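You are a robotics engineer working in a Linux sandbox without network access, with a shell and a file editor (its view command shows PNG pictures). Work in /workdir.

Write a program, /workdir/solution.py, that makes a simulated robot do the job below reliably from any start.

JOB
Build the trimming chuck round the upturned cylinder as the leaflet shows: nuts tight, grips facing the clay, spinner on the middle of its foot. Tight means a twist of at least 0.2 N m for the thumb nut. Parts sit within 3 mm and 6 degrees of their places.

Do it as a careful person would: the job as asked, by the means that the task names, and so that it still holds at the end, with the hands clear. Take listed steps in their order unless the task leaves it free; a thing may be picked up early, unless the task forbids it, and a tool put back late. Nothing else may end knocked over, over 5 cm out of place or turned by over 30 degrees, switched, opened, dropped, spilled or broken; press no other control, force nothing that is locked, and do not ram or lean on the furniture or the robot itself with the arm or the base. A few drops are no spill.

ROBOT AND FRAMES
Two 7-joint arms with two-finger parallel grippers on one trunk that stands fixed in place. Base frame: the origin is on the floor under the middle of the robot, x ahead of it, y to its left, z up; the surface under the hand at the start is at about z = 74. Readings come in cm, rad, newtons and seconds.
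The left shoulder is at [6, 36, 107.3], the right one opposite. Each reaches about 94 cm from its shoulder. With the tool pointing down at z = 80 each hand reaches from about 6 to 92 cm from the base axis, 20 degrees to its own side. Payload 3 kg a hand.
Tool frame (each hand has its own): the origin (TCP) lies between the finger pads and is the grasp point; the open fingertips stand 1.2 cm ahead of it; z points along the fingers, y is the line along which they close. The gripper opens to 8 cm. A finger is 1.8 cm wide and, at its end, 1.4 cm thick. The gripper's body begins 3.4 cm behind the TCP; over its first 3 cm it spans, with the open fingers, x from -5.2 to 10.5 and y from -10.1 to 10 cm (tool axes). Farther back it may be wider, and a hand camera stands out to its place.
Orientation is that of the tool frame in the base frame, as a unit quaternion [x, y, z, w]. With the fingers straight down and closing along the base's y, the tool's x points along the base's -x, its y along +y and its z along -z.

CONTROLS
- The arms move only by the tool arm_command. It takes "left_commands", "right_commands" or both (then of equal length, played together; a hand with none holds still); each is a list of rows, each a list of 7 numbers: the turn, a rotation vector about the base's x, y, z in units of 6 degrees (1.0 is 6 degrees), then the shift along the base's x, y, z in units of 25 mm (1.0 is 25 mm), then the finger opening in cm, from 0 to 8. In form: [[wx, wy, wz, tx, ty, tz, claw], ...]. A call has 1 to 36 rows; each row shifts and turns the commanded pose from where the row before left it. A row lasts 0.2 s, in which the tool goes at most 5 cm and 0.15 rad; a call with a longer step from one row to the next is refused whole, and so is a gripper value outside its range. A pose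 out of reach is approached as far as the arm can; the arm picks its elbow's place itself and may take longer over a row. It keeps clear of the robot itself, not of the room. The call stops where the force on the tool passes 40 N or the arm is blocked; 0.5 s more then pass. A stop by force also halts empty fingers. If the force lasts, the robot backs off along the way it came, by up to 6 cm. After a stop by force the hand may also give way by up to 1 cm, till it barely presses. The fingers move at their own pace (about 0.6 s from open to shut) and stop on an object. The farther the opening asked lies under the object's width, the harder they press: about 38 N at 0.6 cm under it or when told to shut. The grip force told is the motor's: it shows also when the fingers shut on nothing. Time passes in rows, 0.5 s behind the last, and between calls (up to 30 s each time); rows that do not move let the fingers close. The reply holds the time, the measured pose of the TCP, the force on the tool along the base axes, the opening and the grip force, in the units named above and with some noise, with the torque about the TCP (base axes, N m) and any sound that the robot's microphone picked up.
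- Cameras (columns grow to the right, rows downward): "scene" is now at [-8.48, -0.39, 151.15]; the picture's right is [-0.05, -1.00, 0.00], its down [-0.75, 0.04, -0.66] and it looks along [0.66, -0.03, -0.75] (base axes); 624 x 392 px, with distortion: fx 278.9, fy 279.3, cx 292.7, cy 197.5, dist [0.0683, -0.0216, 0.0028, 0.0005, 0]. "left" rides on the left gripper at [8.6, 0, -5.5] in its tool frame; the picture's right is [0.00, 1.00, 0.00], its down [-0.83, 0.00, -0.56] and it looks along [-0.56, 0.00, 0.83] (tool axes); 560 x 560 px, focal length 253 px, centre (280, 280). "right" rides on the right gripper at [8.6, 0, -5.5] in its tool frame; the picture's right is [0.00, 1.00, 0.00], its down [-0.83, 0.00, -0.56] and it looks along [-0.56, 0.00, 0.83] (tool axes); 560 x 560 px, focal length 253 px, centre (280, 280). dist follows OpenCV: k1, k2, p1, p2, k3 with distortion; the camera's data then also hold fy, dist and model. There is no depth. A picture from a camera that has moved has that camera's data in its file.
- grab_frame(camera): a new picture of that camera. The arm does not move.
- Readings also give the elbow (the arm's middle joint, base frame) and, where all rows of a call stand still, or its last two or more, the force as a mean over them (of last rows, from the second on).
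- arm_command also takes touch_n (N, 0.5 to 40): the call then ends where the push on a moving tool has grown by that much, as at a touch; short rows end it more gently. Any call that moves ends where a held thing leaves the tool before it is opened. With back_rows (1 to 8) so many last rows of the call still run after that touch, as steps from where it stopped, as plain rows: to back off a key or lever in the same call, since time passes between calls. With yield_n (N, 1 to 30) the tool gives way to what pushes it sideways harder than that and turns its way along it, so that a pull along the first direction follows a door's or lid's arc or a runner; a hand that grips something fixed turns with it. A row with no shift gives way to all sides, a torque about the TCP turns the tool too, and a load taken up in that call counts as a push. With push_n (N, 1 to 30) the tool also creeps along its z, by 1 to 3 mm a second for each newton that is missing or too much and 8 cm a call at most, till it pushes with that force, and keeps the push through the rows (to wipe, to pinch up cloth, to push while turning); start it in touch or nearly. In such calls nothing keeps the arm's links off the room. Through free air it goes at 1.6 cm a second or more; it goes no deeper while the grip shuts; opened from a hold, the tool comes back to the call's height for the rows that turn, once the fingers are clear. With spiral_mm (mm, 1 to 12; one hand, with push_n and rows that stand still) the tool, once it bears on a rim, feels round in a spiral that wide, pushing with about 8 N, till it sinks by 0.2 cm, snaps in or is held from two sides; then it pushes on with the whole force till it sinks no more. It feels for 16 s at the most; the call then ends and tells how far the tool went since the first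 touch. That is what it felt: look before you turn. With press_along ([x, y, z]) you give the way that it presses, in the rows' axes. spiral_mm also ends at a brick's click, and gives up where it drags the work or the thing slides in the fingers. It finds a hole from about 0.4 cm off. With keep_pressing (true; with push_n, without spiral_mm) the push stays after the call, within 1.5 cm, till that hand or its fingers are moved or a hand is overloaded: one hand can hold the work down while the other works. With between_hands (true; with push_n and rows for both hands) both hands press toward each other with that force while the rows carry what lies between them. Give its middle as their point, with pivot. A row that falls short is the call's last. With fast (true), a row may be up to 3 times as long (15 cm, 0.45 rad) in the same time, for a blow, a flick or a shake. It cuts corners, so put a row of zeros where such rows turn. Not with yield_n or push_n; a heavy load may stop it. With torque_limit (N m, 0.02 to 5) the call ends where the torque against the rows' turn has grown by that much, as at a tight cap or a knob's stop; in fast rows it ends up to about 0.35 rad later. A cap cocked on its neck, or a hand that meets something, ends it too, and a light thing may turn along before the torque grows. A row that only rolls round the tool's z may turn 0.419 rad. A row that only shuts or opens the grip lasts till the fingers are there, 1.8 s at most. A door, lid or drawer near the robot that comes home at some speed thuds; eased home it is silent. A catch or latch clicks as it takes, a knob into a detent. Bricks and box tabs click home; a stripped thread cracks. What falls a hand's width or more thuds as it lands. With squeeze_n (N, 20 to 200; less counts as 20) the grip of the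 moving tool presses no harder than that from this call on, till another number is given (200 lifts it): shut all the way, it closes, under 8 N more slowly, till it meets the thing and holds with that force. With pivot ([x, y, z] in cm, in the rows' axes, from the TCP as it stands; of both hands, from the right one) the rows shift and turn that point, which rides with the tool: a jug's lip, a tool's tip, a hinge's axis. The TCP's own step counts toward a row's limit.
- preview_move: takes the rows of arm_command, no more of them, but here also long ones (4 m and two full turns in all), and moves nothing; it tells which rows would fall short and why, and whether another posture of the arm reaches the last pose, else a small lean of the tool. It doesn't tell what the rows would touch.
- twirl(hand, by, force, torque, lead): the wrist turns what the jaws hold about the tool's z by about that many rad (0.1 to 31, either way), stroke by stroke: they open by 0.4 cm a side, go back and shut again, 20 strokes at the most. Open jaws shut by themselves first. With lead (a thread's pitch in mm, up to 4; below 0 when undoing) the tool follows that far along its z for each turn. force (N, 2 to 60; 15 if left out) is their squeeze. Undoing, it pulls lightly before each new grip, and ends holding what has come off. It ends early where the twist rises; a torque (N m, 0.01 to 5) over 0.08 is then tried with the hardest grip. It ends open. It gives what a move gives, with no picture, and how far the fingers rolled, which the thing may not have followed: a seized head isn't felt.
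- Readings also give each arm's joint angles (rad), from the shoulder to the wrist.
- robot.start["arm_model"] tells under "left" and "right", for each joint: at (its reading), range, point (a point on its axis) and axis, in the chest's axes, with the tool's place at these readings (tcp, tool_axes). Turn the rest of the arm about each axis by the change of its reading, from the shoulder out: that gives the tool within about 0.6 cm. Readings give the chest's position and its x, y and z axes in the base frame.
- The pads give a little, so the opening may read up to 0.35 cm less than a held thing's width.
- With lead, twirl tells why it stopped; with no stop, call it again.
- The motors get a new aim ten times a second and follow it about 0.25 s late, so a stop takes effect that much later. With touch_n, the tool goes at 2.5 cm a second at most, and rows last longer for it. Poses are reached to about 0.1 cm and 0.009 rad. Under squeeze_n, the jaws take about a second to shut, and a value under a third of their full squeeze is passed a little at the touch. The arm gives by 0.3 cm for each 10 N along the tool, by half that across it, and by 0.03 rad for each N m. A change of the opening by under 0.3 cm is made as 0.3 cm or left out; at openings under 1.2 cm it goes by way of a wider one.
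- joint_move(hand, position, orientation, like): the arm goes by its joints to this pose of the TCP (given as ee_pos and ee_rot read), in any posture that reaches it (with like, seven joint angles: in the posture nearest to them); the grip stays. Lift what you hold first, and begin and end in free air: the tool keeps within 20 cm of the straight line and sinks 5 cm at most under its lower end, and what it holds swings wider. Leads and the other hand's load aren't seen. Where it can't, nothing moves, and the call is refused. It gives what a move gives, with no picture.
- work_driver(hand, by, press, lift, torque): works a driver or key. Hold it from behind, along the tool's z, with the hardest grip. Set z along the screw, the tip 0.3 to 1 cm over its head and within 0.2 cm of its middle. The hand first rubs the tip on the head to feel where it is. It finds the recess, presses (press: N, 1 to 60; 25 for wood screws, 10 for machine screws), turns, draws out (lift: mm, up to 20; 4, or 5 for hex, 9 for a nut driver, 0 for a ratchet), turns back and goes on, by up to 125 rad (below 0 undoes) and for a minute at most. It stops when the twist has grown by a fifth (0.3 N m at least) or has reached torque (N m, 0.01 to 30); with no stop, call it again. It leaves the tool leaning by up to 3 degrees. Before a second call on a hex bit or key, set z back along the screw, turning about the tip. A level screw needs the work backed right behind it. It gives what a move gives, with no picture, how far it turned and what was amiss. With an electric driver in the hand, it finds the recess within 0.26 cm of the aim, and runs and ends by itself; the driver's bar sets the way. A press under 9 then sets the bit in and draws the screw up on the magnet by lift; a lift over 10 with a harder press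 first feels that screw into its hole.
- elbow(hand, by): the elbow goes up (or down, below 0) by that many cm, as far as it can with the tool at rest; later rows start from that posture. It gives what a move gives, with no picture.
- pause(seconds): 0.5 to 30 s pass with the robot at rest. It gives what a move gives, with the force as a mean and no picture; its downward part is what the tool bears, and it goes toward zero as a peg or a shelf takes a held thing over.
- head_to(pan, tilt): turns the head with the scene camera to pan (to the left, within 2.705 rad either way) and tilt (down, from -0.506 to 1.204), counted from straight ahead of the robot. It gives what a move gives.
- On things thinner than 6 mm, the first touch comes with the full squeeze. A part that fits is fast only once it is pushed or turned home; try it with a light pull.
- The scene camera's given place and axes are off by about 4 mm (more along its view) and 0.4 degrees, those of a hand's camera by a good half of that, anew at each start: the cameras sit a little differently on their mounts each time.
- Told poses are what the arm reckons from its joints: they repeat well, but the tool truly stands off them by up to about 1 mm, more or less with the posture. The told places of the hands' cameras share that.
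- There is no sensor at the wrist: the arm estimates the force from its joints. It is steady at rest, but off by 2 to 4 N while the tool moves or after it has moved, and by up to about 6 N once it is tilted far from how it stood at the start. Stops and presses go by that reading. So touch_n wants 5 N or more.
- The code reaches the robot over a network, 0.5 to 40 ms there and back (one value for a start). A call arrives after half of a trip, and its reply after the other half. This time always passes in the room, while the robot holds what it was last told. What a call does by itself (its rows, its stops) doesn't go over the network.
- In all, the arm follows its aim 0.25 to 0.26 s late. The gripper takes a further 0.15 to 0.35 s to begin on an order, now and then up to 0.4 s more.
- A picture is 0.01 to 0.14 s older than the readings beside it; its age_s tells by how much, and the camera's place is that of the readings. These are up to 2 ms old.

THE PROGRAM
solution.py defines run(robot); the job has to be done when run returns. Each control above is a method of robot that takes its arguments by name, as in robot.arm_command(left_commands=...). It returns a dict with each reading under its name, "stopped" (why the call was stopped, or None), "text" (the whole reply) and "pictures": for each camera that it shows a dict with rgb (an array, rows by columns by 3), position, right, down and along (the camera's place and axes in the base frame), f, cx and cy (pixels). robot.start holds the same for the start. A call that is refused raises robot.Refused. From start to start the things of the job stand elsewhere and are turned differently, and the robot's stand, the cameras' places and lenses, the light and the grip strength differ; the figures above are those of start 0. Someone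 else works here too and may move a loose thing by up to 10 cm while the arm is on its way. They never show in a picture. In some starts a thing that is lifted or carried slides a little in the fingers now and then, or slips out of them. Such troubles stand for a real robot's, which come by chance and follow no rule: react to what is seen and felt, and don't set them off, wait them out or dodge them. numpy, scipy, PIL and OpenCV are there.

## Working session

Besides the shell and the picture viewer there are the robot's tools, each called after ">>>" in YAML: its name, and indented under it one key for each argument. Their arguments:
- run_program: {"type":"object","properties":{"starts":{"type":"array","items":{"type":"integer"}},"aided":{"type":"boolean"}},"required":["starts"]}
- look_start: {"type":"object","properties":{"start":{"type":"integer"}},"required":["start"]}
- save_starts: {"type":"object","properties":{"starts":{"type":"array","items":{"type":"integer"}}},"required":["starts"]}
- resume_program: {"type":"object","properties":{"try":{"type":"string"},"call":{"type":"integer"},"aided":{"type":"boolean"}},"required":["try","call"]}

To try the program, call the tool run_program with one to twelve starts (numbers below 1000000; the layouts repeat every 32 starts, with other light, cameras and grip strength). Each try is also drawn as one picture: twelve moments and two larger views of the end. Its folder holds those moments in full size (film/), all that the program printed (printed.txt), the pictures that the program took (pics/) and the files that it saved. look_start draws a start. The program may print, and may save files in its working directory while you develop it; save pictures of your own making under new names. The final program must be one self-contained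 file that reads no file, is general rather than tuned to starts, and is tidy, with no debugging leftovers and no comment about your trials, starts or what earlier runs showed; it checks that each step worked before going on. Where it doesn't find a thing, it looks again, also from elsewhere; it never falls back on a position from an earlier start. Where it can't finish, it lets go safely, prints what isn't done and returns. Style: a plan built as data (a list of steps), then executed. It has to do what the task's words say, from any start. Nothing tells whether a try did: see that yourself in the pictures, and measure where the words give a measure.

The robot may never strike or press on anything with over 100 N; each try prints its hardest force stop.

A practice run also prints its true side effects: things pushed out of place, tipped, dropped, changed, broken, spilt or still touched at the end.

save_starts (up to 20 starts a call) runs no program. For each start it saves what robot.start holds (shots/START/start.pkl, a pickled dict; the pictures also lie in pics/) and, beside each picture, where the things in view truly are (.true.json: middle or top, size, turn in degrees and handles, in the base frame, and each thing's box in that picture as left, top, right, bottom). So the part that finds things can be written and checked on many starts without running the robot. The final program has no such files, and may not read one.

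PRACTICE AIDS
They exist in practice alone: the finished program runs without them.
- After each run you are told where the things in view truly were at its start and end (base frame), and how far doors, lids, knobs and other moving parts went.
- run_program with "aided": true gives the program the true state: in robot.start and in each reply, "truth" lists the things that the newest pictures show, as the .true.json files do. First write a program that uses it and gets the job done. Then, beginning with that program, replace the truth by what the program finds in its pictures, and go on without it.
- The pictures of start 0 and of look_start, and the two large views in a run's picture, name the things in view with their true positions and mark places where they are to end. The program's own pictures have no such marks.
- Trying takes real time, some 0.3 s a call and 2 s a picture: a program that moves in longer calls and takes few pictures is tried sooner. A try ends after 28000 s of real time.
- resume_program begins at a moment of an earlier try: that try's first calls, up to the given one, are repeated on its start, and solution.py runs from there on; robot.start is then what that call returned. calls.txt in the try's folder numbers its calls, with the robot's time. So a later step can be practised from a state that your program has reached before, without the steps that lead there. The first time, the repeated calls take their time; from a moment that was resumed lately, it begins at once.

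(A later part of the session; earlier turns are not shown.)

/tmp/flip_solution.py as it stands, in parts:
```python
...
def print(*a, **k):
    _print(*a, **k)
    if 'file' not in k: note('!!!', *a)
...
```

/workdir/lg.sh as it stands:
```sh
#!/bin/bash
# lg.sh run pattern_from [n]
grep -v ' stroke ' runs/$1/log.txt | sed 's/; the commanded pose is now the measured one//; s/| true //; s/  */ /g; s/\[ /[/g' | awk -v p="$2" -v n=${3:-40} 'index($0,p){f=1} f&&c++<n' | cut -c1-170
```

>>> run_program:
  starts: [74,75,76,78,79,80,81,82,83,84,85,86]
  aided: false

```text
start 74: the program ran to its end; ended at 1532 s after 892 calls; force stops 0; side effects: none; picture: runs/032_start74/film.png
truly, at the start (base frame, cm): chuck plate middle [65.8, -0.6, 76.6], turned -89.0 degrees; chuck slider middle [47.2, 8.9, 74.9], turned 132.0 degrees; chuck rod middle [76.0, 31.0, 77.9], turned -90.0 degrees; rubber grip middle [60.3, -17.0, 75.6], turned -66.0 degrees; chuck slider middle [66.0, 24.5, 75.8], turned 0.0 degrees; chuck rod middle [76.0, 24.5, 77.9], turned -90.0 degrees; rubber grip middle [61.4, -46.7, 75.0], turned -168.0 degrees; chuck slider middle [64.4, 15.0, 75.8], turned -14.0 degrees; chuck rod middle [76.0, 18.0, 77.9], turned -90.0 degrees; rubber grip middle [40.3, -25.2, 75.0], turned 172.0 degrees; rim cushion middle [57.2, -39.6, 75.2], turned -99.0 degrees; leather-hard cylinder middle [78.6, -32.5, 79.1], turned 155.0 degrees; trimming spinner middle [66.5, -33.5, 75.6], turned -90.0 degrees; thumb nut middle [64.9, 33.5, 75.6], turned 24.0 degrees; thumb nut middle [61.2, 43.0, 74.7], turned -8.0 degrees; thumb nut middle [71.4, 41.0, 74.7], turned -31.0 degrees
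truly, at the end (base frame, cm): chuck plate middle [66.1, -0.6, 76.6], turned -94.0 degrees; chuck slider middle [62.8, 5.9, 77.1], turned 116.0 degrees; chuck rod middle [71.4, -0.9, 79.2], turned -94.0 degrees; rubber grip middle [63.6, -4.5, 81.8], turned -123.0 degrees; chuck slider middle [73.4, -1.1, 77.1], turned -4.0 degrees; chuck rod middle [63.2, -5.1, 79.2], turned -123.0 degrees; rubber grip middle [64.0, 3.6, 81.8], turned 116.0 degrees; chuck slider middle [62.0, -6.8, 77.1], turned -124.0 degrees; chuck rod middle [63.7, 4.1, 79.2], turned -64.0 degrees; rim cushion middle [66.2, -0.6, 76.7], turned -165.0 degrees; leather-hard cylinder middle [66.1, -0.5, 81.4], turned 144.0 degrees; trimming spinner middle [66.1, -0.5, 86.4], turned -163.0 degrees; thumb nut middle [75.5, -1.2, 78.7], turned -12.0 degrees; thumb nut middle [60.9, -8.4, 78.7], turned -24.0 degrees; thumb nut middle [61.9, 7.8, 78.7], turned -39.0 degrees; trimming board middle [66.0, -28.5, 74.4], turned -90.0 degrees
mount a slider: the slider is not where it was
t 1532 calls 892 pics 121 real 2356 cpu 73 elbow -39.4

start 75: the program ran to its end; ended at 1626 s after 883 calls; force stops 0; side effects: none; picture: runs/032_start75/film.png
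truly, at the start (base frame, cm): chuck plate middle [70.2, 20.5, 76.6], turned -89.0 degrees; chuck slider middle [67.6, 57.1, 75.5], turned 71.0 degrees; chuck rod middle [81.0, 51.0, 77.9], turned -90.0 degrees; rubber grip middle [78.2, 1.5, 75.9], turned -146.0 degrees; chuck slider middle [71.0, 44.5, 75.8], turned 0.0 degrees; chuck rod middle [81.0, 44.5, 77.9], turned -90.0 degrees; rubber grip middle [60.3, -15.3, 75.9], turned 1.0 degrees; chuck slider middle [72.1, 36.3, 75.8], turned 162.0 degrees; chuck rod middle [81.0, 38.0, 77.9], turned -90.0 degrees; rubber grip middle [52.3, -1.6, 75.0], turned 103.0 degrees; rim cushion middle [81.7, -8.3, 75.4], turned -161.0 degrees; leather-hard cylinder middle [80.3, -17.4, 79.1], turned -91.0 degrees; trimming spinner middle [71.5, -13.5, 75.6], turned -90.0 degrees; thumb nut middle [51.5, 30.6, 74.7], turned 83.0 degrees; thumb nut middle [62.8, 47.3, 75.6], turned 5.0 degrees; thumb nut middle [50.6, 57.3, 74.7], turned 170.0 degrees
truly, at the end (base frame, cm): chuck plate middle [70.0, 20.6, 76.6], turned -91.0 degrees; chuck slider middle [66.2, 14.2, 77.1], turned -121.0 degrees; chuck rod middle [67.3, 15.9, 79.2], turned -120.0 degrees; rubber grip middle [74.7, 20.5, 81.8], turned -1.0 degrees; chuck slider middle [77.4, 20.5, 77.1], turned -1.0 degrees; rubber grip middle [67.6, 16.5, 81.8], turned -120.0 degrees; chuck slider middle [66.4, 27.0, 77.1], turned 119.0 degrees; chuck rod middle [75.4, 20.5, 79.2], turned -91.0 degrees; rubber grip middle [67.8, 24.7, 81.8], turned 119.0 degrees; rim cushion middle [70.1, 20.7, 76.7], turned -176.0 degrees; leather-hard cylinder middle [70.1, 20.6, 81.4], turned -47.0 degrees; trimming spinner middle [70.1, 20.4, 86.4], turned -32.0 degrees; thumb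 nut middle [79.4, 20.5, 78.7], turned -7.0 degrees; thumb nut middle [65.2, 12.5, 78.7], turned -20.0 degrees; thumb nut middle [65.4, 28.8, 78.7], turned 149.0 degrees; trimming board middle [71.0, -8.5, 74.4], turned -90.0 degrees
mount a nut: the nut is not where it was
t 1626 calls 883 pics 119 real 2486 cpu 101 elbow -37.19

start 76: the program ran to its end; ended at 1610 s after 896 calls; force stops 0; side effects: none; picture: runs/032_start76/film.png
truly, at the start (base frame, cm): chuck plate middle [67.9, 11.2, 76.6], turned -94.0 degrees; chuck slider middle [84.8, 48.3, 74.9], turned 89.0 degrees; chuck rod middle [76.0, 46.0, 77.9], turned -90.0 degrees; rubber grip middle [52.1, 14.6, 75.0], turned -91.0 degrees; chuck slider middle [66.0, 39.5, 75.8], turned 0.0 degrees; chuck rod middle [76.0, 39.5, 77.9], turned -90.0 degrees; rubber grip middle [62.1, -14.1, 75.9], turned -92.0 degrees; chuck slider middle [76.3, 58.2, 74.9], turned -167.0 degrees; chuck rod middle [76.0, 33.0, 77.9], turned -90.0 degrees; rubber grip middle [65.9, -6.4, 75.9], turned -43.0 degrees; rim cushion middle [62.6, -26.3, 75.0], turned -81.0 degrees; leather-hard cylinder middle [74.5, -30.5, 76.7], turned -176.0 degrees; trimming spinner middle [66.5, -18.5, 75.6], turned -90.0 degrees; thumb nut middle [59.2, 26.9, 74.7], turned 32.0 degrees; thumb nut middle [70.0, 31.1, 75.6], turned 82.0 degrees; thumb nut middle [60.7, 55.7, 74.7], turned 47.0 degrees
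truly, at the end (base frame, cm): chuck plate middle [67.9, 11.2, 76.6], turned -95.0 degrees; chuck slider middle [63.7, 5.1, 77.1], turned -125.0 degrees; chuck rod middle [64.8, 6.8, 79.2], turned -125.0 degrees; rubber grip middle [65.2, 7.4, 81.8], turned -125.0 degrees; chuck slider middle [75.3, 10.6, 77.1], turned -4.0 degrees; chuck rod middle [73.3, 10.8, 79.2], turned -94.0 degrees; rubber grip middle [65.9, 15.4, 81.8], turned 115.0 degrees; chuck slider middle [64.7, 17.8, 77.1], turned 115.0 degrees; chuck rod middle [65.6, 16.0, 79.2], turned -65.0 degrees; rubber grip middle [72.6, 10.8, 81.8], turned -4.0 degrees; rim cushion middle [67.9, 11.3, 76.7], turned 31.0 degrees; leather-hard cylinder middle [67.9, 11.3, 81.4], turned 30.0 degrees; trimming spinner middle [67.8, 11.2, 86.4], turned -95.0 degrees; thumb nut middle [63.8, 19.7, 78.7], turned 71.0 degrees; thumb nut middle [77.2, 10.4, 78.7], turned -13.0 degrees; thumb nut middle [62.5, 3.5, 78.7], turned 6.0 degrees
mount a slider: the left arm did not get there: stopped in row 4 (left hand): the held thing left the tool; the commanded pose is now the measured one
tighten a nut: row 1 steps farther than a row can; nothing moved
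mount a cylinder: the right arm did not get there: stopped in row 17 (right hand): the arm was blocked (forearm on something outside); the commanded pose is now the measured one
mount a grip: the left arm did not get there: stopped in row 5 (left hand): the held thing left the tool; the commanded pose is now the measured one
t 1610 calls 896 pics 118 real 2379 cpu 79 elbow -46.4

start 78: the program ran to its end; ended at 888 s after 438 calls; force stops 0; side effects: none; picture: runs/032_start78/film.png
truly, at the start (base frame, cm): chuck plate middle [70.5, 13.0, 76.6], turned -90.0 degrees; chuck slider middle [74.7, 51.5, 75.4], turned 134.0 degrees; rubber grip middle [64.7, -1.8, 75.7], turned -145.0 degrees; chuck slider middle [71.4, 38.7, 75.8], turned 1.0 degrees; chuck rod middle [81.4, 38.8, 77.9], turned -89.0 degrees; rubber grip middle [61.9, -15.5, 75.9], turned -84.0 degrees; chuck slider middle [54.6, 19.8, 74.9], turned 112.0 degrees; chuck rod middle [81.5, 32.3, 77.9], turned -89.0 degrees; rubber grip middle [80.0, -29.2, 75.0], turned -22.0 degrees; rim cushion middle [55.5, -15.5, 75.1], turned -171.0 degrees; leather-hard cylinder middle [82.7, -19.6, 79.1], turned -89.0 degrees; trimming spinner middle [70.5, -18.5, 75.6], turned -94.0 degrees; thumb nut middle [54.1, 49.2, 74.7], turned 1.0 degrees; thumb nut middle [93.8, 40.0, 74.7], turned 126.0 degrees; thumb nut middle [59.0, 43.1, 75.6], turned -128.0 degrees; trimming board middle [70.4, -13.5, 74.4], turned -94.0 degrees
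truly, at the end (base frame, cm): chuck plate middle [70.5, 13.1, 76.6], turned -90.0 degrees; chuck slider middle [66.8, 6.8, 77.1], turned -120.0 degrees; chuck rod middle [79.8, 46.0, 77.9], turned -87.0 degrees; rubber grip middle [64.7, -1.8, 75.7], turned -145.0 degrees; chuck slider middle [77.9, 13.1, 77.1], turned 0.0 degrees; chuck rod middle [40.0, 3.8, 77.0], turned -90.0 degrees; rubber grip middle [61.9, -15.5, 75.9], turned -84.0 degrees; chuck slider middle [66.8, 19.5, 77.1], turned 120.0 degrees; chuck rod middle [80.5, 32.9, 77.9], turned -87.0 degrees; rubber grip middle [80.0, -29.2, 75.0], turned -22.0 degrees; rim cushion middle [55.5, -15.5, 75.1], turned -171.0 degrees; leather-hard cylinder middle [82.7, -19.6, 79.1], turned -89.0 degrees; trimming spinner middle [70.5, -18.5, 75.6], turned -94.0 degrees; thumb nut middle [79.9, 13.1, 78.7], turned -6.0 degrees; thumb nut middle [101.0, 41.8, 74.7], turned 126.0 degrees; thumb nut middle [65.8, 21.2, 78.7], turned -139.0 degrees
mount a nut: the nut is not where it was
mount a nut: the left fingers met something
mount a nut: the left fingers met something
mount a nut: the way is blocked
mount a nut: the way is blocked
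mount a nut: the way is blocked
Stopped: the way is blocked.  Not done: mount a nut, tighten a nut, mount a cushion, mount a rod, mount a rod, mount a rod, mount a cylinder, mount a grip, mount a grip, mount a grip, mount a spinner
t 888 calls 438 pics 71 real 1478 cpu 68 elbow -36.69

start 79: the program ran to its end; ended at 1522 s after 820 calls; force stops 0; side effects: none; picture: runs/032_start79/film.png
truly, at the start (base frame, cm): chuck plate middle [73.0, 1.3, 76.6], turned -92.0 degrees; chuck slider middle [93.5, 39.5, 74.9], turned -103.0 degrees; chuck rod middle [81.0, 36.0, 77.9], turned -90.0 degrees; rubber grip middle [53.2, -34.5, 75.0], turned -149.0 degrees; chuck slider middle [71.0, 29.5, 75.8], turned 0.0 degrees; chuck rod middle [81.0, 29.5, 77.9], turned -90.0 degrees; rubber grip middle [89.3, -23.5, 75.0], turned 147.0 degrees; chuck slider middle [72.4, 45.2, 74.9], turned 20.0 degrees; chuck rod middle [81.0, 23.0, 77.9], turned -90.0 degrees; rubber grip middle [77.1, -25.5, 75.9], turned 41.0 degrees; rim cushion middle [45.5, -25.0, 74.5], turned -70.0 degrees; leather-hard cylinder middle [76.7, -41.2, 76.7], turned -175.0 degrees; trimming spinner middle [71.5, -28.5, 75.6], turned -90.0 degrees; thumb nut middle [51.5, 30.9, 74.7], turned -97.0 degrees; thumb nut middle [58.0, 48.5, 74.7], turned 10.0 degrees; thumb nut middle [67.5, 38.4, 75.6], turned 91.0 degrees
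truly, at the end (base frame, cm): chuck plate middle [70.2, 3.4, 76.6], turned -78.0 degrees; chuck slider middle [68.0, -3.7, 77.1], turned -108.0 degrees; chuck rod middle [75.6, 4.5, 79.2], turned -78.0 degrees; rubber grip middle [67.0, 6.8, 81.8], turned 133.0 degrees; chuck slider middle [77.5, 4.9, 77.1], turned 12.0 degrees; chuck rod middle [68.7, -1.8, 79.2], turned -107.0 degrees; rubber grip middle [68.9, -1.1, 81.8], turned -107.0 degrees; chuck slider middle [65.2, 8.8, 77.1], turned 133.0 degrees; chuck rod middle [66.6, 7.3, 79.2], turned -137.0 degrees; rubber grip middle [74.9, 4.4, 81.8], turned 12.0 degrees; rim cushion middle [70.2, 3.4, 76.7], turned 18.0 degrees; leather-hard cylinder middle [70.3, 3.5, 81.4], turned 168.0 degrees; trimming spinner middle [70.3, 3.5, 86.4], turned -80.0 degrees; thumb nut middle [79.4, 5.4, 78.7], turned -64.0 degrees; thumb nut middle [63.9, 10.3, 78.7], turned -52.0 degrees; thumb nut middle [67.4, -5.6, 78.7], turned 67.0 degrees
mount a slider: the slider is not where it was
mount a cushion: the right arm did not get there: stopped in row 5 (right hand): the held thing left the tool; the commanded pose is now the measured one
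t 1522 calls 820 pics 129 real 2207 cpu 117 elbow -48.89

start 80: the program ran to its end; ended at 1655 s after 920 calls; force stops 0; side effects: none; picture: runs/032_start80/film.png
truly, at the start (base frame, cm): chuck plate middle [78.2, 3.3, 76.6], turned -93.0 degrees; chuck slider middle [78.2, 20.5, 75.8], turned -68.0 degrees; chuck rod middle [86.0, 36.0, 77.9], turned -90.0 degrees; rubber grip middle [90.4, -24.1, 75.8], turned -52.0 degrees; chuck slider middle [76.0, 29.5, 75.8], turned 0.0 degrees; chuck rod middle [86.0, 29.5, 77.9], turned -90.0 degrees; rubber grip middle [55.7, -20.6, 75.0], turned -97.0 degrees; chuck slider middle [56.4, 20.3, 74.9], turned 134.0 degrees; chuck rod middle [86.0, 23.0, 77.9], turned -90.0 degrees; rubber grip middle [70.0, -20.5, 75.9], turned -25.0 degrees; rim cushion middle [76.3, -43.3, 74.5], turned 63.0 degrees; leather-hard cylinder middle [82.9, -14.9, 79.1], turned 167.0 degrees; trimming spinner middle [76.9, -27.6, 75.6], turned -90.0 degrees; thumb nut middle [59.2, 40.1, 74.7], turned -32.0 degrees; thumb nut middle [75.8, 48.3, 74.7], turned -128.0 degrees; thumb nut middle [67.5, 19.4, 75.6], turned 8.0 degrees
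truly, at the end (base frame, cm): chuck plate middle [74.9, 5.0, 76.6], turned -73.0 degrees; chuck slider middle [73.3, -2.3, 77.1], turned -104.0 degrees; rubber grip middle [73.9, 0.4, 81.8], turned -104.0 degrees; chuck slider middle [69.5, 9.9, 77.1], turned 136.0 degrees; chuck rod middle [71.0, 8.6, 79.2], turned -134.0 degrees; rubber grip middle [79.4, 6.4, 81.8], turned 16.0 degrees; chuck slider middle [82.0, 7.1, 77.1], turned 17.0 degrees; chuck rod middle [73.7, -0.3, 79.2], turned -104.0 degrees; rubber grip middle [71.5, 8.1, 81.8], turned 136.0 degrees; rim cushion middle [74.9, 5.0, 76.7], turned 72.0 degrees; leather-hard cylinder middle [75.0, 5.0, 81.4], turned -166.0 degrees; trimming spinner middle [74.9, 4.9, 86.4], turned -109.0 degrees; thumb nut middle [83.9, 7.7, 78.7], turned -59.0 degrees; thumb nut middle [72.8, -4.2, 78.7], turned -142.0 degrees; thumb nut middle [68.0, 11.4, 78.7], turned 26.0 degrees; trimming board middle [76.3, -22.5, 74.4], turned -90.0 degrees
mount a cushion: the right arm did not get there: stopped in row 5 (right hand): the held thing left the tool; the commanded pose is now the measured one
mount a cylinder: the cylinder is not where it was
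t 1655 calls 920 pics 136 real 2498 cpu 111 elbow -40.3

start 81: the program ran to its end; ended at 1547 s after 833 calls; force stops 0; side effects: none; picture: runs/032_start81/film.png
truly, at the start (base frame, cm): chuck plate middle [71.5, 1.2, 76.6], turned -91.0 degrees; chuck slider middle [55.1, 25.0, 75.4], turned -154.0 degrees; chuck rod middle [81.0, 36.0, 77.9], turned -90.0 degrees; rubber grip middle [65.2, -23.1, 75.9], turned 3.0 degrees; chuck slider middle [71.0, 29.5, 75.8], turned 0.0 degrees; chuck rod middle [81.0, 29.5, 77.9], turned -90.0 degrees; rubber grip middle [62.6, -35.6, 75.5], turned 39.0 degrees; chuck slider middle [61.8, 19.3, 75.8], turned 89.0 degrees; chuck rod middle [81.0, 23.0, 77.9], turned -90.0 degrees; rubber grip middle [43.4, -22.4, 75.0], turned 7.0 degrees; rim cushion middle [72.8, -39.9, 74.5], turned -110.0 degrees; leather-hard cylinder middle [88.7, -21.2, 78.2], turned 93.0 degrees; trimming spinner middle [71.5, -28.5, 75.6], turned -90.0 degrees; thumb nut middle [58.4, 38.1, 75.6], turned -70.0 degrees; thumb nut middle [61.6, 33.4, 75.6], turned 40.0 degrees; thumb nut middle [56.3, 4.4, 74.7], turned 159.0 degrees
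truly, at the end (base frame, cm): chuck plate middle [69.7, 2.4, 76.6], turned -80.0 degrees; chuck slider middle [65.0, 8.0, 77.1], turned 130.0 degrees; chuck rod middle [75.1, 3.4, 79.2], turned -80.0 degrees; rubber grip middle [74.4, 3.3, 81.8], turned 10.0 degrees; chuck slider middle [77.1, 3.7, 77.1], turned 10.0 degrees; chuck rod middle [67.9, -2.6, 79.2], turned -110.0 degrees; rubber grip middle [68.2, -2.0, 81.8], turned -110.0 degrees; chuck slider middle [67.2, -4.5, 77.1], turned -110.0 degrees; chuck rod middle [66.3, 6.5, 79.2], turned -140.0 degrees; rubber grip middle [66.7, 6.0, 81.8], turned 130.0 degrees; rim cushion middle [69.8, 2.5, 76.7], turned -102.0 degrees; leather-hard cylinder middle [69.7, 2.5, 81.4], turned 95.0 degrees; trimming spinner middle [69.8, 2.5, 86.4], turned -80.0 degrees; thumb nut middle [63.7, 9.6, 78.7], turned -100.0 degrees; thumb nut middle [66.5, -6.4, 78.7], turned -18.0 degrees; thumb nut middle [79.0, 4.1, 78.7], turned 132.0 degrees
tighten a nut: row 1 steps farther than a row can; nothing moved
t 1548 calls 833 pics 117 real 2218 cpu 80 elbow -42.5

start 82: the program ran to its end; ended at 1633 s after 897 calls; force stops 0; side effects: none; picture: runs/032_start82/film.png
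truly, at the start (base frame, cm): chuck plate middle [67.9, -3.9, 76.6], turned -92.0 degrees; chuck slider middle [66.6, 12.3, 75.4], turned -7.0 degrees; chuck rod middle [76.4, 30.5, 77.9], turned -90.0 degrees; rubber grip middle [77.3, -21.9, 75.9], turned -58.0 degrees; chuck slider middle [66.4, 24.1, 75.8], turned 0.0 degrees; chuck rod middle [76.4, 24.0, 77.9], turned -90.0 degrees; rubber grip middle [56.1, -40.8, 75.2], turned 17.0 degrees; chuck slider middle [45.2, 34.6, 74.9], turned -50.0 degrees; chuck rod middle [76.4, 17.5, 77.9], turned -90.0 degrees; rubber grip middle [60.6, -44.9, 75.0], turned 84.0 degrees; rim cushion middle [75.6, -37.4, 75.4], turned -55.0 degrees; leather-hard cylinder middle [52.8, -25.0, 79.1], turned 92.0 degrees; trimming spinner middle [66.5, -33.5, 75.6], turned -90.0 degrees; thumb nut middle [48.7, 17.1, 74.7], turned -104.0 degrees; thumb nut middle [63.1, 32.0, 75.6], turned -15.0 degrees; thumb nut middle [49.0, 2.0, 74.7], turned 131.0 degrees
truly, at the end (base frame, cm): chuck plate middle [67.9, -3.9, 76.6], turned -92.0 degrees; chuck slider middle [64.0, -10.1, 77.1], turned -122.0 degrees; chuck rod middle [73.3, -4.0, 79.2], turned -92.0 degrees; rubber grip middle [65.8, 0.3, 81.8], turned 118.0 degrees; chuck slider middle [75.3, -4.1, 77.1], turned -2.0 degrees; chuck rod middle [65.1, -8.4, 79.2], turned -122.0 degrees; rubber grip middle [65.5, -7.8, 81.8], turned -122.0 degrees; chuck slider middle [64.6, 2.7, 77.1], turned 118.0 degrees; chuck rod middle [65.5, 0.9, 79.2], turned -62.0 degrees; rim cushion middle [68.0, -3.8, 76.7], turned 18.0 degrees; leather-hard cylinder middle [67.9, -3.9, 81.4], turned 91.0 degrees; trimming spinner middle [67.9, -3.8, 86.4], turned -119.0 degrees; thumb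 nut middle [62.9, -11.8, 78.7], turned -162.0 degrees; thumb nut middle [63.6, 4.5, 78.7], turned -32.0 degrees; thumb nut middle [77.3, -4.2, 78.7], turned 102.0 degrees; trimming board middle [66.0, -28.5, 74.4], turned -90.0 degrees
t 1633 calls 897 pics 120 real 2392 cpu 127 elbow -43.09

start 83: the program ran to its end; ended at 1519 s after 821 calls; force stops 0; side effects: none; picture: runs/032_start83/film.png
truly, at the start (base frame, cm): chuck plate middle [63.7, 2.9, 76.6], turned -91.0 degrees; chuck slider middle [51.0, 27.1, 75.5], turned 113.0 degrees; chuck rod middle [76.0, 36.0, 77.9], turned -90.0 degrees; rubber grip middle [55.8, -42.4, 75.0], turned -6.0 degrees; chuck slider middle [66.0, 29.5, 75.8], turned 0.0 degrees; chuck rod middle [76.0, 29.5, 77.9], turned -90.0 degrees; rubber grip middle [51.4, -29.0, 75.6], turned -25.0 degrees; chuck slider middle [55.4, 45.6, 74.9], turned -14.0 degrees; chuck rod middle [76.0, 23.0, 77.9], turned -90.0 degrees; rubber grip middle [64.7, -39.8, 75.0], turned -175.0 degrees; rim cushion middle [65.9, -14.0, 75.4], turned -81.0 degrees; leather-hard cylinder middle [76.4, -26.3, 79.1], turned 144.0 degrees; trimming spinner middle [66.5, -28.5, 75.6], turned -90.0 degrees; thumb nut middle [46.8, 18.4, 74.7], turned 7.0 degrees; thumb nut middle [83.6, 27.0, 74.7], turned 127.0 degrees; thumb nut middle [78.0, 18.0, 75.0], turned -28.0 degrees
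truly, at the end (base frame, cm): chuck plate middle [63.6, 3.3, 76.6], turned -91.0 degrees; chuck slider middle [60.1, 9.8, 77.1], turned 119.0 degrees; chuck rod middle [61.1, 8.0, 79.2], turned -60.0 degrees; chuck slider middle [71.1, 3.1, 77.1], turned -1.0 degrees; chuck rod middle [69.1, 3.2, 79.2], turned -91.0 degrees; rubber grip middle [61.2, -0.7, 81.8], turned -121.0 degrees; chuck slider middle [59.8, -3.0, 77.1], turned -121.0 degrees; chuck rod middle [60.9, -1.3, 79.2], turned -121.0 degrees; rubber grip middle [61.5, 7.4, 81.8], turned 120.0 degrees; rim cushion middle [63.6, 3.3, 76.7], turned -5.0 degrees; leather-hard cylinder middle [63.7, 3.3, 81.4], turned 142.0 degrees; trimming spinner middle [63.6, 3.2, 86.4], turned -94.0 degrees; thumb nut middle [73.0, 3.1, 78.7], turned -4.0 degrees; thumb nut middle [58.7, -4.7, 78.7], turned 53.0 degrees; thumb nut middle [59.1, 11.6, 78.7], turned -65.0 degrees; trimming board middle [66.0, -23.5, 74.4], turned -90.0 degrees
mount a slider: the slider is not where it was
mount a nut: the nut cannot be taken
mount a nut: the left fingers met something
t 1519 calls 821 pics 128 real 2331 cpu 154 elbow -37.82

start 84: the program ran to its end; ended at 1481 s after 830 calls; force stops 0; side effects: none; picture: runs/032_start84/film.png
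truly, at the start (base frame, cm): chuck plate middle [72.3, 9.6, 76.6], turned -87.0 degrees; chuck slider middle [81.7, 50.7, 74.9], turned 77.0 degrees; chuck rod middle [81.0, 41.0, 77.9], turned -90.0 degrees; rubber grip middle [58.6, -10.1, 75.9], turned -119.0 degrees; chuck slider middle [71.0, 34.5, 75.8], turned 0.0 degrees; chuck rod middle [81.0, 34.5, 77.9], turned -90.0 degrees; rubber grip middle [53.5, -17.0, 75.0], turned 155.0 degrees; chuck slider middle [61.7, 36.8, 75.8], turned 129.0 degrees; chuck rod middle [81.0, 28.0, 77.9], turned -90.0 degrees; rubber grip middle [66.0, -6.0, 75.6], turned 149.0 degrees; rim cushion middle [73.4, -12.7, 75.4], turned -88.0 degrees; leather-hard cylinder middle [65.5, -35.4, 78.2], turned 87.0 degrees; trimming spinner middle [70.1, -22.3, 75.6], turned -88.0 degrees; thumb nut middle [46.2, 36.8, 74.7], turned 11.0 degrees; thumb nut middle [55.6, 14.3, 74.7], turned 140.0 degrees; thumb nut middle [76.8, 39.1, 75.6], turned 34.0 degrees
truly, at the end (base frame, cm): chuck plate middle [72.3, 9.7, 76.6], turned -88.0 degrees; chuck slider middle [68.4, 15.9, 77.1], turned 122.0 degrees; rubber grip middle [69.9, 13.7, 81.8], turned 123.0 degrees; chuck rod middle [69.9, 5.0, 79.2], turned -118.0 degrees; chuck slider middle [68.9, 3.2, 77.1], turned -118.0 degrees; rubber grip middle [70.2, 5.6, 81.8], turned -118.0 degrees; rim cushion middle [72.4, 9.6, 76.7], turned -12.0 degrees; leather-hard cylinder middle [72.3, 9.7, 81.4], turned 104.0 degrees; trimming spinner middle [72.4, 9.8, 86.4], turned -91.0 degrees; thumb nut middle [68.0, 1.4, 78.7], turned -129.0 degrees; trimming board middle [69.5, -17.4, 74.4], turned -88.0 degrees
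mount a grip: the grip is not where it was
t 1481 calls 830 pics 112 real 2211 cpu 79 elbow -37.11

start 85: the program ran to its end; ended at 1625 s after 904 calls; force stops 0; side effects: none; picture: runs/032_start85/film.png
truly, at the start (base frame, cm): chuck plate middle [66.7, 2.2, 76.6], turned -87.0 degrees; chuck slider middle [62.9, 39.2, 75.8], turned 0.0 degrees; chuck rod middle [76.0, 36.0, 77.9], turned -90.0 degrees; rubber grip middle [50.3, -19.2, 75.5], turned -108.0 degrees; chuck slider middle [66.0, 29.5, 75.8], turned 0.0 degrees; chuck rod middle [76.0, 29.5, 77.9], turned -90.0 degrees; rubber grip middle [59.6, -36.2, 75.0], turned -21.0 degrees; chuck slider middle [49.1, 8.8, 74.9], turned -108.0 degrees; chuck rod middle [76.0, 23.0, 77.9], turned -90.0 degrees; rubber grip middle [77.7, -14.2, 75.9], turned -47.0 degrees; rim cushion middle [87.4, -26.9, 74.5], turned -104.0 degrees; leather-hard cylinder middle [47.3, -41.0, 78.2], turned 69.0 degrees; trimming spinner middle [65.4, -28.3, 75.6], turned -92.0 degrees; thumb nut middle [46.3, 30.2, 74.7], turned -15.0 degrees; thumb nut middle [66.6, 48.5, 74.7], turned 5.0 degrees; thumb nut middle [55.3, 33.9, 75.6], turned -35.0 degrees
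truly, at the end (base frame, cm): chuck plate middle [66.6, 2.1, 76.6], turned -87.0 degrees; chuck slider middle [63.3, -4.5, 77.1], turned -117.0 degrees; chuck rod middle [72.0, 2.5, 79.2], turned -87.0 degrees; rubber grip middle [64.1, 6.0, 81.8], turned 122.0 degrees; chuck slider middle [73.9, 2.6, 77.1], turned 3.0 degrees; chuck rod middle [64.2, -2.7, 79.2], turned -27.0 degrees; rubber grip middle [71.3, 2.4, 81.8], turned 3.0 degrees; chuck slider middle [62.6, 8.3, 77.1], turned 123.0 degrees; chuck rod middle [63.7, 6.6, 79.2], turned -148.0 degrees; rubber grip middle [64.5, -2.0, 81.8], turned -117.0 degrees; rim cushion middle [66.5, 2.1, 76.7], turned -72.0 degrees; leather-hard cylinder middle [66.5, 2.1, 81.4], turned 73.0 degrees; trimming spinner middle [66.6, 2.0, 86.4], turned -93.0 degrees; thumb nut middle [62.4, -6.2, 78.7], turned -57.0 degrees; thumb nut middle [61.5, 10.0, 78.7], turned -70.0 degrees; trimming board middle [65.1, -23.2, 74.4], turned -92.0 degrees
mount a slider: the left arm did not get there: stopped in row 5 (left hand): the held thing left the tool; the commanded pose is now the measured one
mount a nut: the left arm did not get there: stopped in row 6 (left hand): the held thing left the tool; the commanded pose is now the measured one
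mount a grip: the left arm did not get there: stopped in row 4 (left hand): the held thing left the tool; the commanded pose is now the measured one
t 1625 calls 904 pics 127 real 2370 cpu 125 elbow -37.91

start 86: the program ran to its end; ended at 1543 s after 854 calls; force stops 0; side effects: none; picture: runs/032_start86/film.png
truly, at the start (base frame, cm): chuck plate middle [71.1, 9.2, 76.6], turned -94.0 degrees; chuck slider middle [90.5, 35.0, 74.9], turned -106.0 degrees; chuck rod middle [80.5, 40.2, 77.9], turned -93.0 degrees; rubber grip middle [84.1, -24.4, 75.9], turned -90.0 degrees; chuck slider middle [70.3, 34.2, 75.8], turned -3.0 degrees; chuck rod middle [80.2, 33.7, 77.9], turned -93.0 degrees; rubber grip middle [77.6, -27.3, 75.9], turned -84.0 degrees; chuck slider middle [69.9, 40.9, 75.8], turned 172.0 degrees; chuck rod middle [79.9, 27.2, 77.9], turned -93.0 degrees; rubber grip middle [58.6, -22.5, 75.9], turned 137.0 degrees; rim cushion middle [56.5, -33.5, 74.5], turned 170.0 degrees; leather-hard cylinder middle [63.0, -13.1, 79.1], turned -152.0 degrees; trimming spinner middle [71.5, -23.5, 75.6], turned -90.0 degrees; thumb nut middle [62.8, 46.5, 75.2], turned 175.0 degrees; thumb nut middle [77.0, 43.3, 75.6], turned 93.0 degrees; thumb nut middle [50.1, 50.0, 74.7], turned 139.0 degrees
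truly, at the end (base frame, cm): chuck plate middle [70.9, 9.3, 76.6], turned -96.0 degrees; chuck slider middle [66.6, 3.3, 77.1], turned -126.0 degrees; rubber grip middle [68.2, 5.5, 81.8], turned -126.0 degrees; chuck slider middle [78.3, 8.6, 77.1], turned -6.0 degrees; chuck rod middle [67.8, 4.9, 79.2], turned -126.0 degrees; rubber grip middle [69.0, 13.5, 81.8], turned 114.0 degrees; chuck slider middle [67.9, 16.0, 77.1], turned 114.0 degrees; chuck rod middle [68.7, 14.2, 79.2], turned -66.0 degrees; rim cushion middle [70.9, 9.3, 76.7], turned -149.0 degrees; leather-hard cylinder middle [71.0, 9.2, 81.4], turned -144.0 degrees; trimming spinner middle [71.0, 9.2, 86.4], turned -100.0 degrees; thumb nut middle [65.4, 1.6, 78.7], turned -135.0 degrees; thumb nut middle [67.0, 17.8, 78.7], turned 69.0 degrees; thumb nut middle [80.2, 8.3, 78.7], turned 93.0 degrees; trimming board middle [71.0, -18.5, 74.4], turned -90.0 degrees
t 1543 calls 854 pics 114 real 2382 cpu 97 elbow -38.29
```

```bash
cd /workdir; ./lg.sh 032_start78 'mount a nut -120' 60
```

```text
[865s c424 p67] ===== mount a nut -120 
[870s c426 p68] follow nut 1.0 0.07 3.26 | at [100.88 41.86 74.74] yaw 1 tilt 0
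[870s c426 p68] !!! mount a nut: the way is blocked 
[875s c430 p69] follow nut 0.99 0.04 2.11 | at [100.84 41.87 74.74] yaw 3 tilt 0
[875s c430 p69] !!! mount a nut: the way is blocked 
[878s c433 p70] follow nut 1.0 0.04 2.79 | at [100.88 41.88 74.74] yaw -0 tilt 0
[878s c433 p70] !!! mount a nut: the way is blocked 
[883s c437 p71] follow nut 1.03 0.03 0.86 | at [100.9 41.85 74.74] yaw -1 tilt 0
[883s c437 p71] EXC Traceback (most recent call last):
 File "solution.py", line 1928, in run
 job.carry_out(steps[0])
 ~~~~~~~~~~~~~^^^^^^^^^^
 File "solution.py", line 1971, in _carry_out
 _carry(self, step)
 ~~~~~~^^^^^^^^^^^^
 File "solution.py", line 1900, in carry_out
 if action(*step.arguments):
 ~~~~~~^^^^^^^^^^^^^^^^^
 File "solution.py", line 1784, in mount
 return self.clear_way(lambda: any(map(planner.staging, parts)) or any(map(planner.dragging, parts)),
 ~~~~~~~~~~~~~~^^^^^^^^^^^^^^^^^^^^^^^^^^^^^^^^^^^^^^^^^^^^^^^^^^^^^^^^^^^^^^^^^^^^^^^^^^^^^^^
 parts, [part.middle for part in parts])
 ^^^^^^^^^^^^^^^^^^^^^^^^^^^^^^^^^^^^^^^
 File "solution.py", line 1711, in clear_way
 raise (Trouble if self.blocked < 4 else Hopeless)('the way is blocked')
<run_path>.Hopeless: the way is blocked
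 
[883s c437 p71] !!! Stopped: the way is blocked. Not done: mount a nut, tighten a nut, mount a cushion, mount a rod, mount a rod, mount a rod, mount a cylinder, mount a g
[888s c438 p71] !!! t 888 calls 438 pics 71 real 1478 cpu 68 elbow -36.69 
```

```bash
cd /workdir && grep -B6 -A6 'steps farther' runs/032_start76/log.txt runs/032_start81/log.txt -h | cut -c1-150; ./lg.sh 032_start76 'mount a cylinder' 24
```

```text
[856s c470 p59] stroke 0 2.46 [ 3.9 -2.4  0.4] 
[868s c474 p59] stroke 1 2.46 [ 2.  -0.2 -3.4] 
[881s c478 p59] stroke 2 2.53 [0.3 2.8 5.3] 
[895s c482 p59] stroke 3 2.53 [ 0.1  2.4 -5. ] 
[908s c486 p59] stroke 4 2.5 [-1.9 -0.4  5.5] 
[922s c490 p59] stroke 5 2.46 [-4.6 -2.1 -5.5] 
[924s c492 p59] !!! tighten a nut: row 1 steps farther than a row can; nothing moved 
[927s c494 p59] strokes left 0 180 
[936s c496 p60] plate 1.06 0.12 0.23 
[936s c496 p60] gauge 0.9 [-0.01  0.    0.28] | at [62.52  3.45 79.04] yaw 25 tilt 0
[950s c506 p60] stroke 0 2.46 [ 0.4 -2.3  0.8] 
[964s c510 p60] stroke 1 2.46 [ 0.4 -0.4 -2.2] 
[978s c514 p60] stroke 2 2.51 [-0.1  2.9  1.4] 
--
[356s c208 p43] stroke 5 2.44 [ 5.6 -0.1  1.5] 
[368s c212 p43] stroke 6 2.5 [0.  4.4 1.4] 
[381s c216 p43] stroke 7 2.52 [5.4 1.7 5.2] 
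[393s c220 p43] stroke 8 2.47 [ 6.5  0.7 -5.6] 
[405s c224 p43] stroke 9 2.44 [10.5  0.4  1.1] 
[417s c228 p43] stroke 10 2.47 [ 8.7  2.  -4.8] 
[420s c230 p43] !!! tighten a nut: row 1 steps farther than a row can; nothing moved 
[423s c232 p43] strokes left 0 180 
[429s c234 p44] plate 0.75 0.04 0.07 
[429s c234 p44] gauge 0.87 [-0.01 -0.01  0.09] | at [78.9   4.22 78.89] yaw 1 tilt 0
[444s c244 p44] stroke 0 2.44 [-6.5  1.6  2.9] 
[458s c248 p44] stroke 1 2.44 [-8.6  4.4  2.6] 
[472s c252 p44] stroke 2 2.5 [-0.4 -1.9  1.7] 
[1298s c691 p84] ===== mount a cylinder 0 
[1305s c694 p85] follow cylinder 0.58 0.05 0.06 | at [74.41 -30.51 76.69] yaw 4 tilt 90
[1305s c694 p85] move cylinder right False 8.8 lean 32 False open 7.2 
[1309s c695 p85] STOP stopped in row 17 (right hand): the arm was blocked (forearm on something outside) 
[1309s c695 p85] !!! mount a cylinder: the right arm did not get there: stopped in row 17 (right hand): the arm was blocked (forearm on something outside) 
[1311s c697 p85] STOP stopped in row 2 (right hand): the arm was blocked 
[1313s c698 p85] elbow [32.3 -44.8 124.59] 
[1314s c700 p86] follow cylinder 0.68 0.03 0.07 | at [74.41 -30.54 76.69] yaw 4 tilt 90
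[1314s c700 p86] move cylinder right False 9.5 lean 32 False open 7.2 
[1316s c701 p86] elbow [32.32 -36.7 126.59] 
[1322s c703 p87] follow cylinder 0.61 0.02 0.06 | at [74.41 -30.52 76.67] yaw 4 tilt 90
[1334s c712 p87] gripped 5.38 [0.7 -0.3 -0.3] 
[1334s c713 p88] record 0.58 0.43 [-0.01 0.01 0.03] [0.07 -0.02 -0.14] | at [74.45 -30.52 76.68] yaw 4 tilt 90
[1335s c714 p88] set down 57 [40.2 4.13 80.93] 
[1359s c724 p89] follow cylinder 0.59 0.06 6.27 | at [39.99 4.08 78.24] yaw -6 tilt 0
[1359s c724 p89] move cylinder right True 0.4 lean 0 0 open 7.2 
[1361s c726 p90] follow cylinder 0.53 0.01 3.79 | at [39.99 4.09 78.24] yaw -2 tilt 0
[1372s c735 p90] gripped 5.31 [0.2 -0.8 2.7] 
[1372s c736 p91] record 0.54 0.36 [-0.04 0.02 0.03] [0.03 -0.01 0.02] | at [39.99 4.06 78.24] yaw -63 tilt 0
[1377s c739 p92] load [0.67 0.68 0.68 0.68 0.68] [0. 0. 0.] [0. 0. 0.] | at [67.91 11.16 84.38] yaw -65 tilt 0
[1377s c739 p92] plate 0.9 0.12 0.28 
[1383s c744 p92] touch 0.03 [0.4 0. 1. ] [0. 0.] 
[1388s c749 p93] plate 0.92 0.03 0.12 
[1388s c749 p93] home cylinder 0.85 [-0.01 0.02 -0.01] [-0.01 0.19 0.45] | at [67.75 11.16 81.41] yaw -64 tilt 0
```

```bash
cd /workdir && grep -v ' stroke ' runs/032_start78/log.txt | grep -v '] plate' | grep -B6 -A52 'mount a nut 120' | cut -c1-150 | head -60; grep -o '"elbow[^"]*' runs/032_start76/calls.txt | head -2; ls runs/032_start76 runs/032_start76/film
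```

```text
[248s c155 p38] gauge 0.91 [-0.01  0.    0.55] | at [79.86 13.06 79.2 ] yaw -2 tilt 0
[440s c221 p39] gauge 0.85 [-0.    0.01 -0.05] | at [79.85 13.08 78.61] yaw 11 tilt 0
[440s c221 p39] strokes left 0 24 
[441s c223 p40] gauge 0.84 [-0.    0.01 -0.05] | at [79.86 13.06 78.61] yaw 11 tilt 0
[456s c237 p41] gauge 0.84 [ 0.    0.   -0.05] | at [79.87 13.07 78.6 ] yaw 11 tilt 0
[456s c237 p41] lag 24 
[456s c237 p41] ===== mount a nut 120 
[462s c239 p42] follow nut 0.96 0.26 5.11 | at [93.77 40.13 74.74] yaw -0 tilt 0
[477s c241 p43] follow rod 0.82 0.13 0.02 | at [81.36 38.89 77.93] yaw 0 tilt 0
[477s c241 p43] move rod left False 5.3 lean 0 False open 3.0 
[479s c243 p44] follow rod 0.61 0.04 0.26 | at [81.36 38.85 77.93] yaw 0 tilt 0
[489s c252 p44] gripped 1.18 [ 1.  -0.6 -0.2] 
[489s c253 p45] record 0.48 0.07 [ 0.01 -0.    0.07] [ 0.08 -0.64 -0.01] | at [81.33 38.85 77.93] yaw 0 tilt 1
[491s c254 p45] set down 0 [40.    3.97 79.06] 
[510s c263 p46] follow nut 1.0 0.02 0.58 | at [93.75 40.13 74.74] yaw 0 tilt 0
[510s c263 p46] drag left 0.0 52.33 [-0.57 -0.81 -0.12] [-1.25  2.17  0.  ] 
[528s c267 p46] pressed -0.41 [-0.8  1.7  0.7] 
[532s c268 p46] dragged [-1.26  1.97 -0.74] [ 2.8 -3.   7.6] 
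[546s c272 p47] follow nut -1.12 2.14 0.46 | at [90.82 40.89 74.74] yaw -0 tilt 0
[546s c272 p47] !!! mount a nut: the nut is not where it was 
[564s c284 p52] follow nut 0.75 0.47 1.99 | at [57.26 42.65 75.73] yaw 0 tilt 0
[564s c284 p52] move nut left True 0.5 lean 0 0 open 4.3 
[565s c286 p53] follow nut 0.82 0.25 0.55 | at [57.37 42.62 75.51] yaw 36 tilt 1
[573s c291 p53] !!! mount a nut: the left fingers met something 
[577s c295 p54] follow nut 1.06 0.26 0.8 | at [57.26 42.72 75.73] yaw 1 tilt 0
[577s c295 p54] move nut left True 0.6 lean 0 0 open 4.3 
[579s c297 p55] follow nut 0.97 0.14 0.86 | at [57.31 42.67 75.61] yaw 1 tilt 1
[586s c302 p55] !!! mount a nut: the left fingers met something 
[591s c306 p56] follow nut 0.96 0.17 0.85 | at [57.33 42.79 75.73] yaw 1 tilt 0
[591s c306 p56] move nut left True 0.6 lean 0 0 open 4.3 
[593s c308 p57] follow nut 0.86 0.29 1.77 | at [57.36 42.63 75.49] yaw 1 tilt 2
[593s c308 p57] move nut left True 0.8 lean 1 2 open 4.3 
[594s c310 p58] follow nut 0.93 0.31 1.87 | at [57.42 42.82 75.73] yaw 37 tilt 0
[594s c310 p58] move nut left True 0.5 lean 0 0 open 4.3 
[596s c312 p59] follow nut 0.93 0.01 0.21 | at [57.42 42.83 75.73] yaw 37 tilt 0
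[606s c321 p59] gripped 2.45 [ 0.1  0.4 -0.4] 
[606s c322 p60] record 1.14 0.31 [-0.08 -0.    0.14] [-0.1  -0.7   0.05] | at [57.36 42.85 75.73] yaw 1 tilt 0
[611s c325 p61] load [1.08 1.09 1.12 1.09 1.12] [ 0. -0.  0.] [-0.  0. -0.] | at [65.78 21.31 82.93] yaw 11 tilt 0
[615s c328 p61] touch 0.68 [-0.4  2.3  0.3] [0.03 0.11] 
[617s c330 p62] load [1.13 1.13 1.13 1.13 1.13] [0. 0. 0.] [0. 0. 0.] | at [65.7  21.09 82.85] yaw 11 tilt 0
[623s c335 p62] touch 0.73 [ 0.4 -0.1 -0.8] [0.04 0.03] 
[641s c337 p62] spiral 0.14 [ 0.7  0.1 -1.4] [-0.01  0.16] 
[646s c342 p63] home nut 0.91 [0.01 0.07 0.02] [-0.41 -0.12 -0.34] | at [65.74 21.3  79.28] yaw 11 tilt 0
[646s c342 p63] ===== tighten a nut 120 
[646s c342 p63] strokes left 0 180 
[653s c344 p64] gauge 0.91 [-0.   -0.01  0.57] | at [65.71 21.23 79.23] yaw 11 tilt 0
[846s c408 p65] gauge 0.91 [ 0.01 -0.   -0.08] | at [65.73 21.29 78.55] yaw 22 tilt 0
[846s c408 p65] strokes left 0 36 
[849s c410 p66] gauge 0.9 [ 0.01  0.   -0.06] | at [65.72 21.29 78.57] yaw 22 tilt 0
[865s c424 p67] gauge 0.97 [ 0.01 -0.01 -0.07] | at [65.71 21.27 78.54] yaw 21 tilt 0
[865s c424 p67] lag 24 
[865s c424 p67] ===== mount a nut -120 
[870s c426 p68] follow nut 1.0 0.07 3.26 | at [100.88  41.86  74.74] yaw 1 tilt 0
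[870s c426 p68] !!! mount a nut: the way is blocked 
[875s c430 p69] follow nut 0.99 0.04 2.11 | at [100.84  41.87  74.74] yaw 3 tilt 0
[875s c430 p69] !!! mount a nut: the way is blocked 
[878s c433 p70] follow nut 1.0 0.04 2.79 | at [100.88  41.88  74.74] yaw -0 tilt 0
[878s c433 p70] !!! mount a nut: the way is blocked 
[883s c437 p71] follow nut 1.03 0.03 0.86 | at [100.9   41.85  74.74] yaw -1 tilt 0
runs/032_start76:
calls.txt
film
film.png
log.txt
pics
pics.pkl
printed.txt
solution.py

runs/032_start76/film:
00_0s.png
01_39s.png
02_117s.png
03_174s.png
04_246s.png
05_386s.png
06_532s.png
07_817s.png
08_957s.png
09_1124s.png
10_1384s.png
11_1610s.png
```

```bash
cd /workdir && sed -n 262,272p runs/032_start78/calls.txt | cut -c1-200; cat > solution.py <<'EOF'
def run(robot):
    r = robot.grab_frame(camera='left')
    print([(t['name'], t['centre'], t['yaw']) for t in r['truth'] if 'nut' in t['name'] or 'rod' in t['name']])
    r = robot.pause(seconds=0.5)
    print(r['text'][:600])
    import nonexistent_marker_so_that_this_is_no_solution
EOF
```

```text
262 509.9 s arm_command
263 509.9 s grab_frame
264 522.0 s arm_command
265 523.4 s arm_command
266 525.1 s arm_command
267 528.4 s arm_command
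268 531.7 s arm_command
269 533.4 s arm_command
270 542.0 s arm_command
271 546.4 s arm_command
272 546.4 s grab_frame
```

>>> resume_program:
  try: "032_start78"
  call: 266
  aided: true

```text
start 78: the program crashed; ended at 526 s after 2 calls; force stops 0; side effects: none; picture: runs/033_start78/film.png
truly, at the start (base frame, cm): chuck plate middle [70.5, 13.0, 76.6], turned -90.0 degrees; chuck slider middle [74.7, 51.5, 75.4], turned 134.0 degrees; rubber grip middle [64.7, -1.8, 75.7], turned -145.0 degrees; chuck slider middle [71.4, 38.7, 75.8], turned 1.0 degrees; chuck rod middle [81.4, 38.8, 77.9], turned -89.0 degrees; rubber grip middle [61.9, -15.5, 75.9], turned -84.0 degrees; chuck slider middle [54.6, 19.8, 74.9], turned 112.0 degrees; chuck rod middle [81.5, 32.3, 77.9], turned -89.0 degrees; rubber grip middle [80.0, -29.2, 75.0], turned -22.0 degrees; rim cushion middle [55.5, -15.5, 75.1], turned -171.0 degrees; leather-hard cylinder middle [82.7, -19.6, 79.1], turned -89.0 degrees; trimming spinner middle [70.5, -18.5, 75.6], turned -94.0 degrees; thumb nut middle [54.1, 49.2, 74.7], turned 1.0 degrees; thumb nut middle [93.8, 40.0, 74.7], turned 126.0 degrees; thumb nut middle [59.0, 43.1, 75.6], turned -128.0 degrees; trimming board middle [70.4, -13.5, 74.4], turned -94.0 degrees
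truly, at the end (base frame, cm): chuck plate middle [70.5, 13.0, 76.6], turned -90.0 degrees; chuck slider middle [66.8, 6.7, 77.1], turned -120.0 degrees; rubber grip middle [64.7, -1.8, 75.7], turned -145.0 degrees; chuck slider middle [78.0, 13.0, 77.1], turned 0.0 degrees; chuck rod middle [40.0, 3.8, 77.0], turned -90.0 degrees; rubber grip middle [61.9, -15.5, 75.9], turned -84.0 degrees; chuck slider middle [66.9, 19.4, 77.1], turned 120.0 degrees; chuck rod middle [81.5, 32.3, 77.9], turned -89.0 degrees; rubber grip middle [80.0, -29.2, 75.0], turned -22.0 degrees; rim cushion middle [55.5, -15.5, 75.1], turned -171.0 degrees; leather-hard cylinder middle [82.7, -19.6, 79.1], turned -89.0 degrees; trimming spinner middle [70.5, -18.5, 75.6], turned -94.0 degrees; thumb nut middle [79.9, 13.0, 78.7], turned -7.0 degrees; thumb nut middle [101.0, 41.8, 74.7], turned 126.0 degrees; thumb nut middle [59.0, 43.1, 75.6], turned -128.0 degrees; slider board middle [71.4, 38.7, 75.3], turned -89.0 degrees
[('thumb nut', [79.9, 13.0, 78.7], -7.0), ('thumb nut', [101.0, 41.8, 74.7], 126.0), ('thumb nut', [59.0, 43.1, 75.6], -128.0)]
t: 526.1
left_ee_pos: [94.29, 41.03, 77.92]
left_ee_rot: [0.848, -0.295, 0.434, 0.08]
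left_wrist_force: [-0.6, 2.7, -0.5]
left_mean force: [-0.67, 2.68, -0.52]
left_ft_torque: [-0.01, -0.04, -0.21]
left_gripper_width: 0.0
left_finger_force: 20.8
left_joint angles: [-0.169, 1.468, 0.234, 0.658, 0.883, 0.445, 1.538]
left_elbow: [38.09, 39.51, 102.49]
right_ee_pos: [56.08, -37.13, 104.08]
right_ee_rot: [-0.002, 1.0, 0.003, -0.001]
right_wrist_force: [1.4, 1.1, -0.2]
right_mean force: [1.45, 1.09, -0.26]
right_ft_torque: [-0.22, 0.24, 0.17]
right_gripper_width: 8.0
right_finger_force: 0.1
right_jo
Traceback (most recent call last):
  File "solution.py", line 6, in run
    import nonexistent_marker_so_that_this_is_no_solution
ModuleNotFoundError: No module named 'nonexistent_marker_so_that_this_is_no_solution'
```

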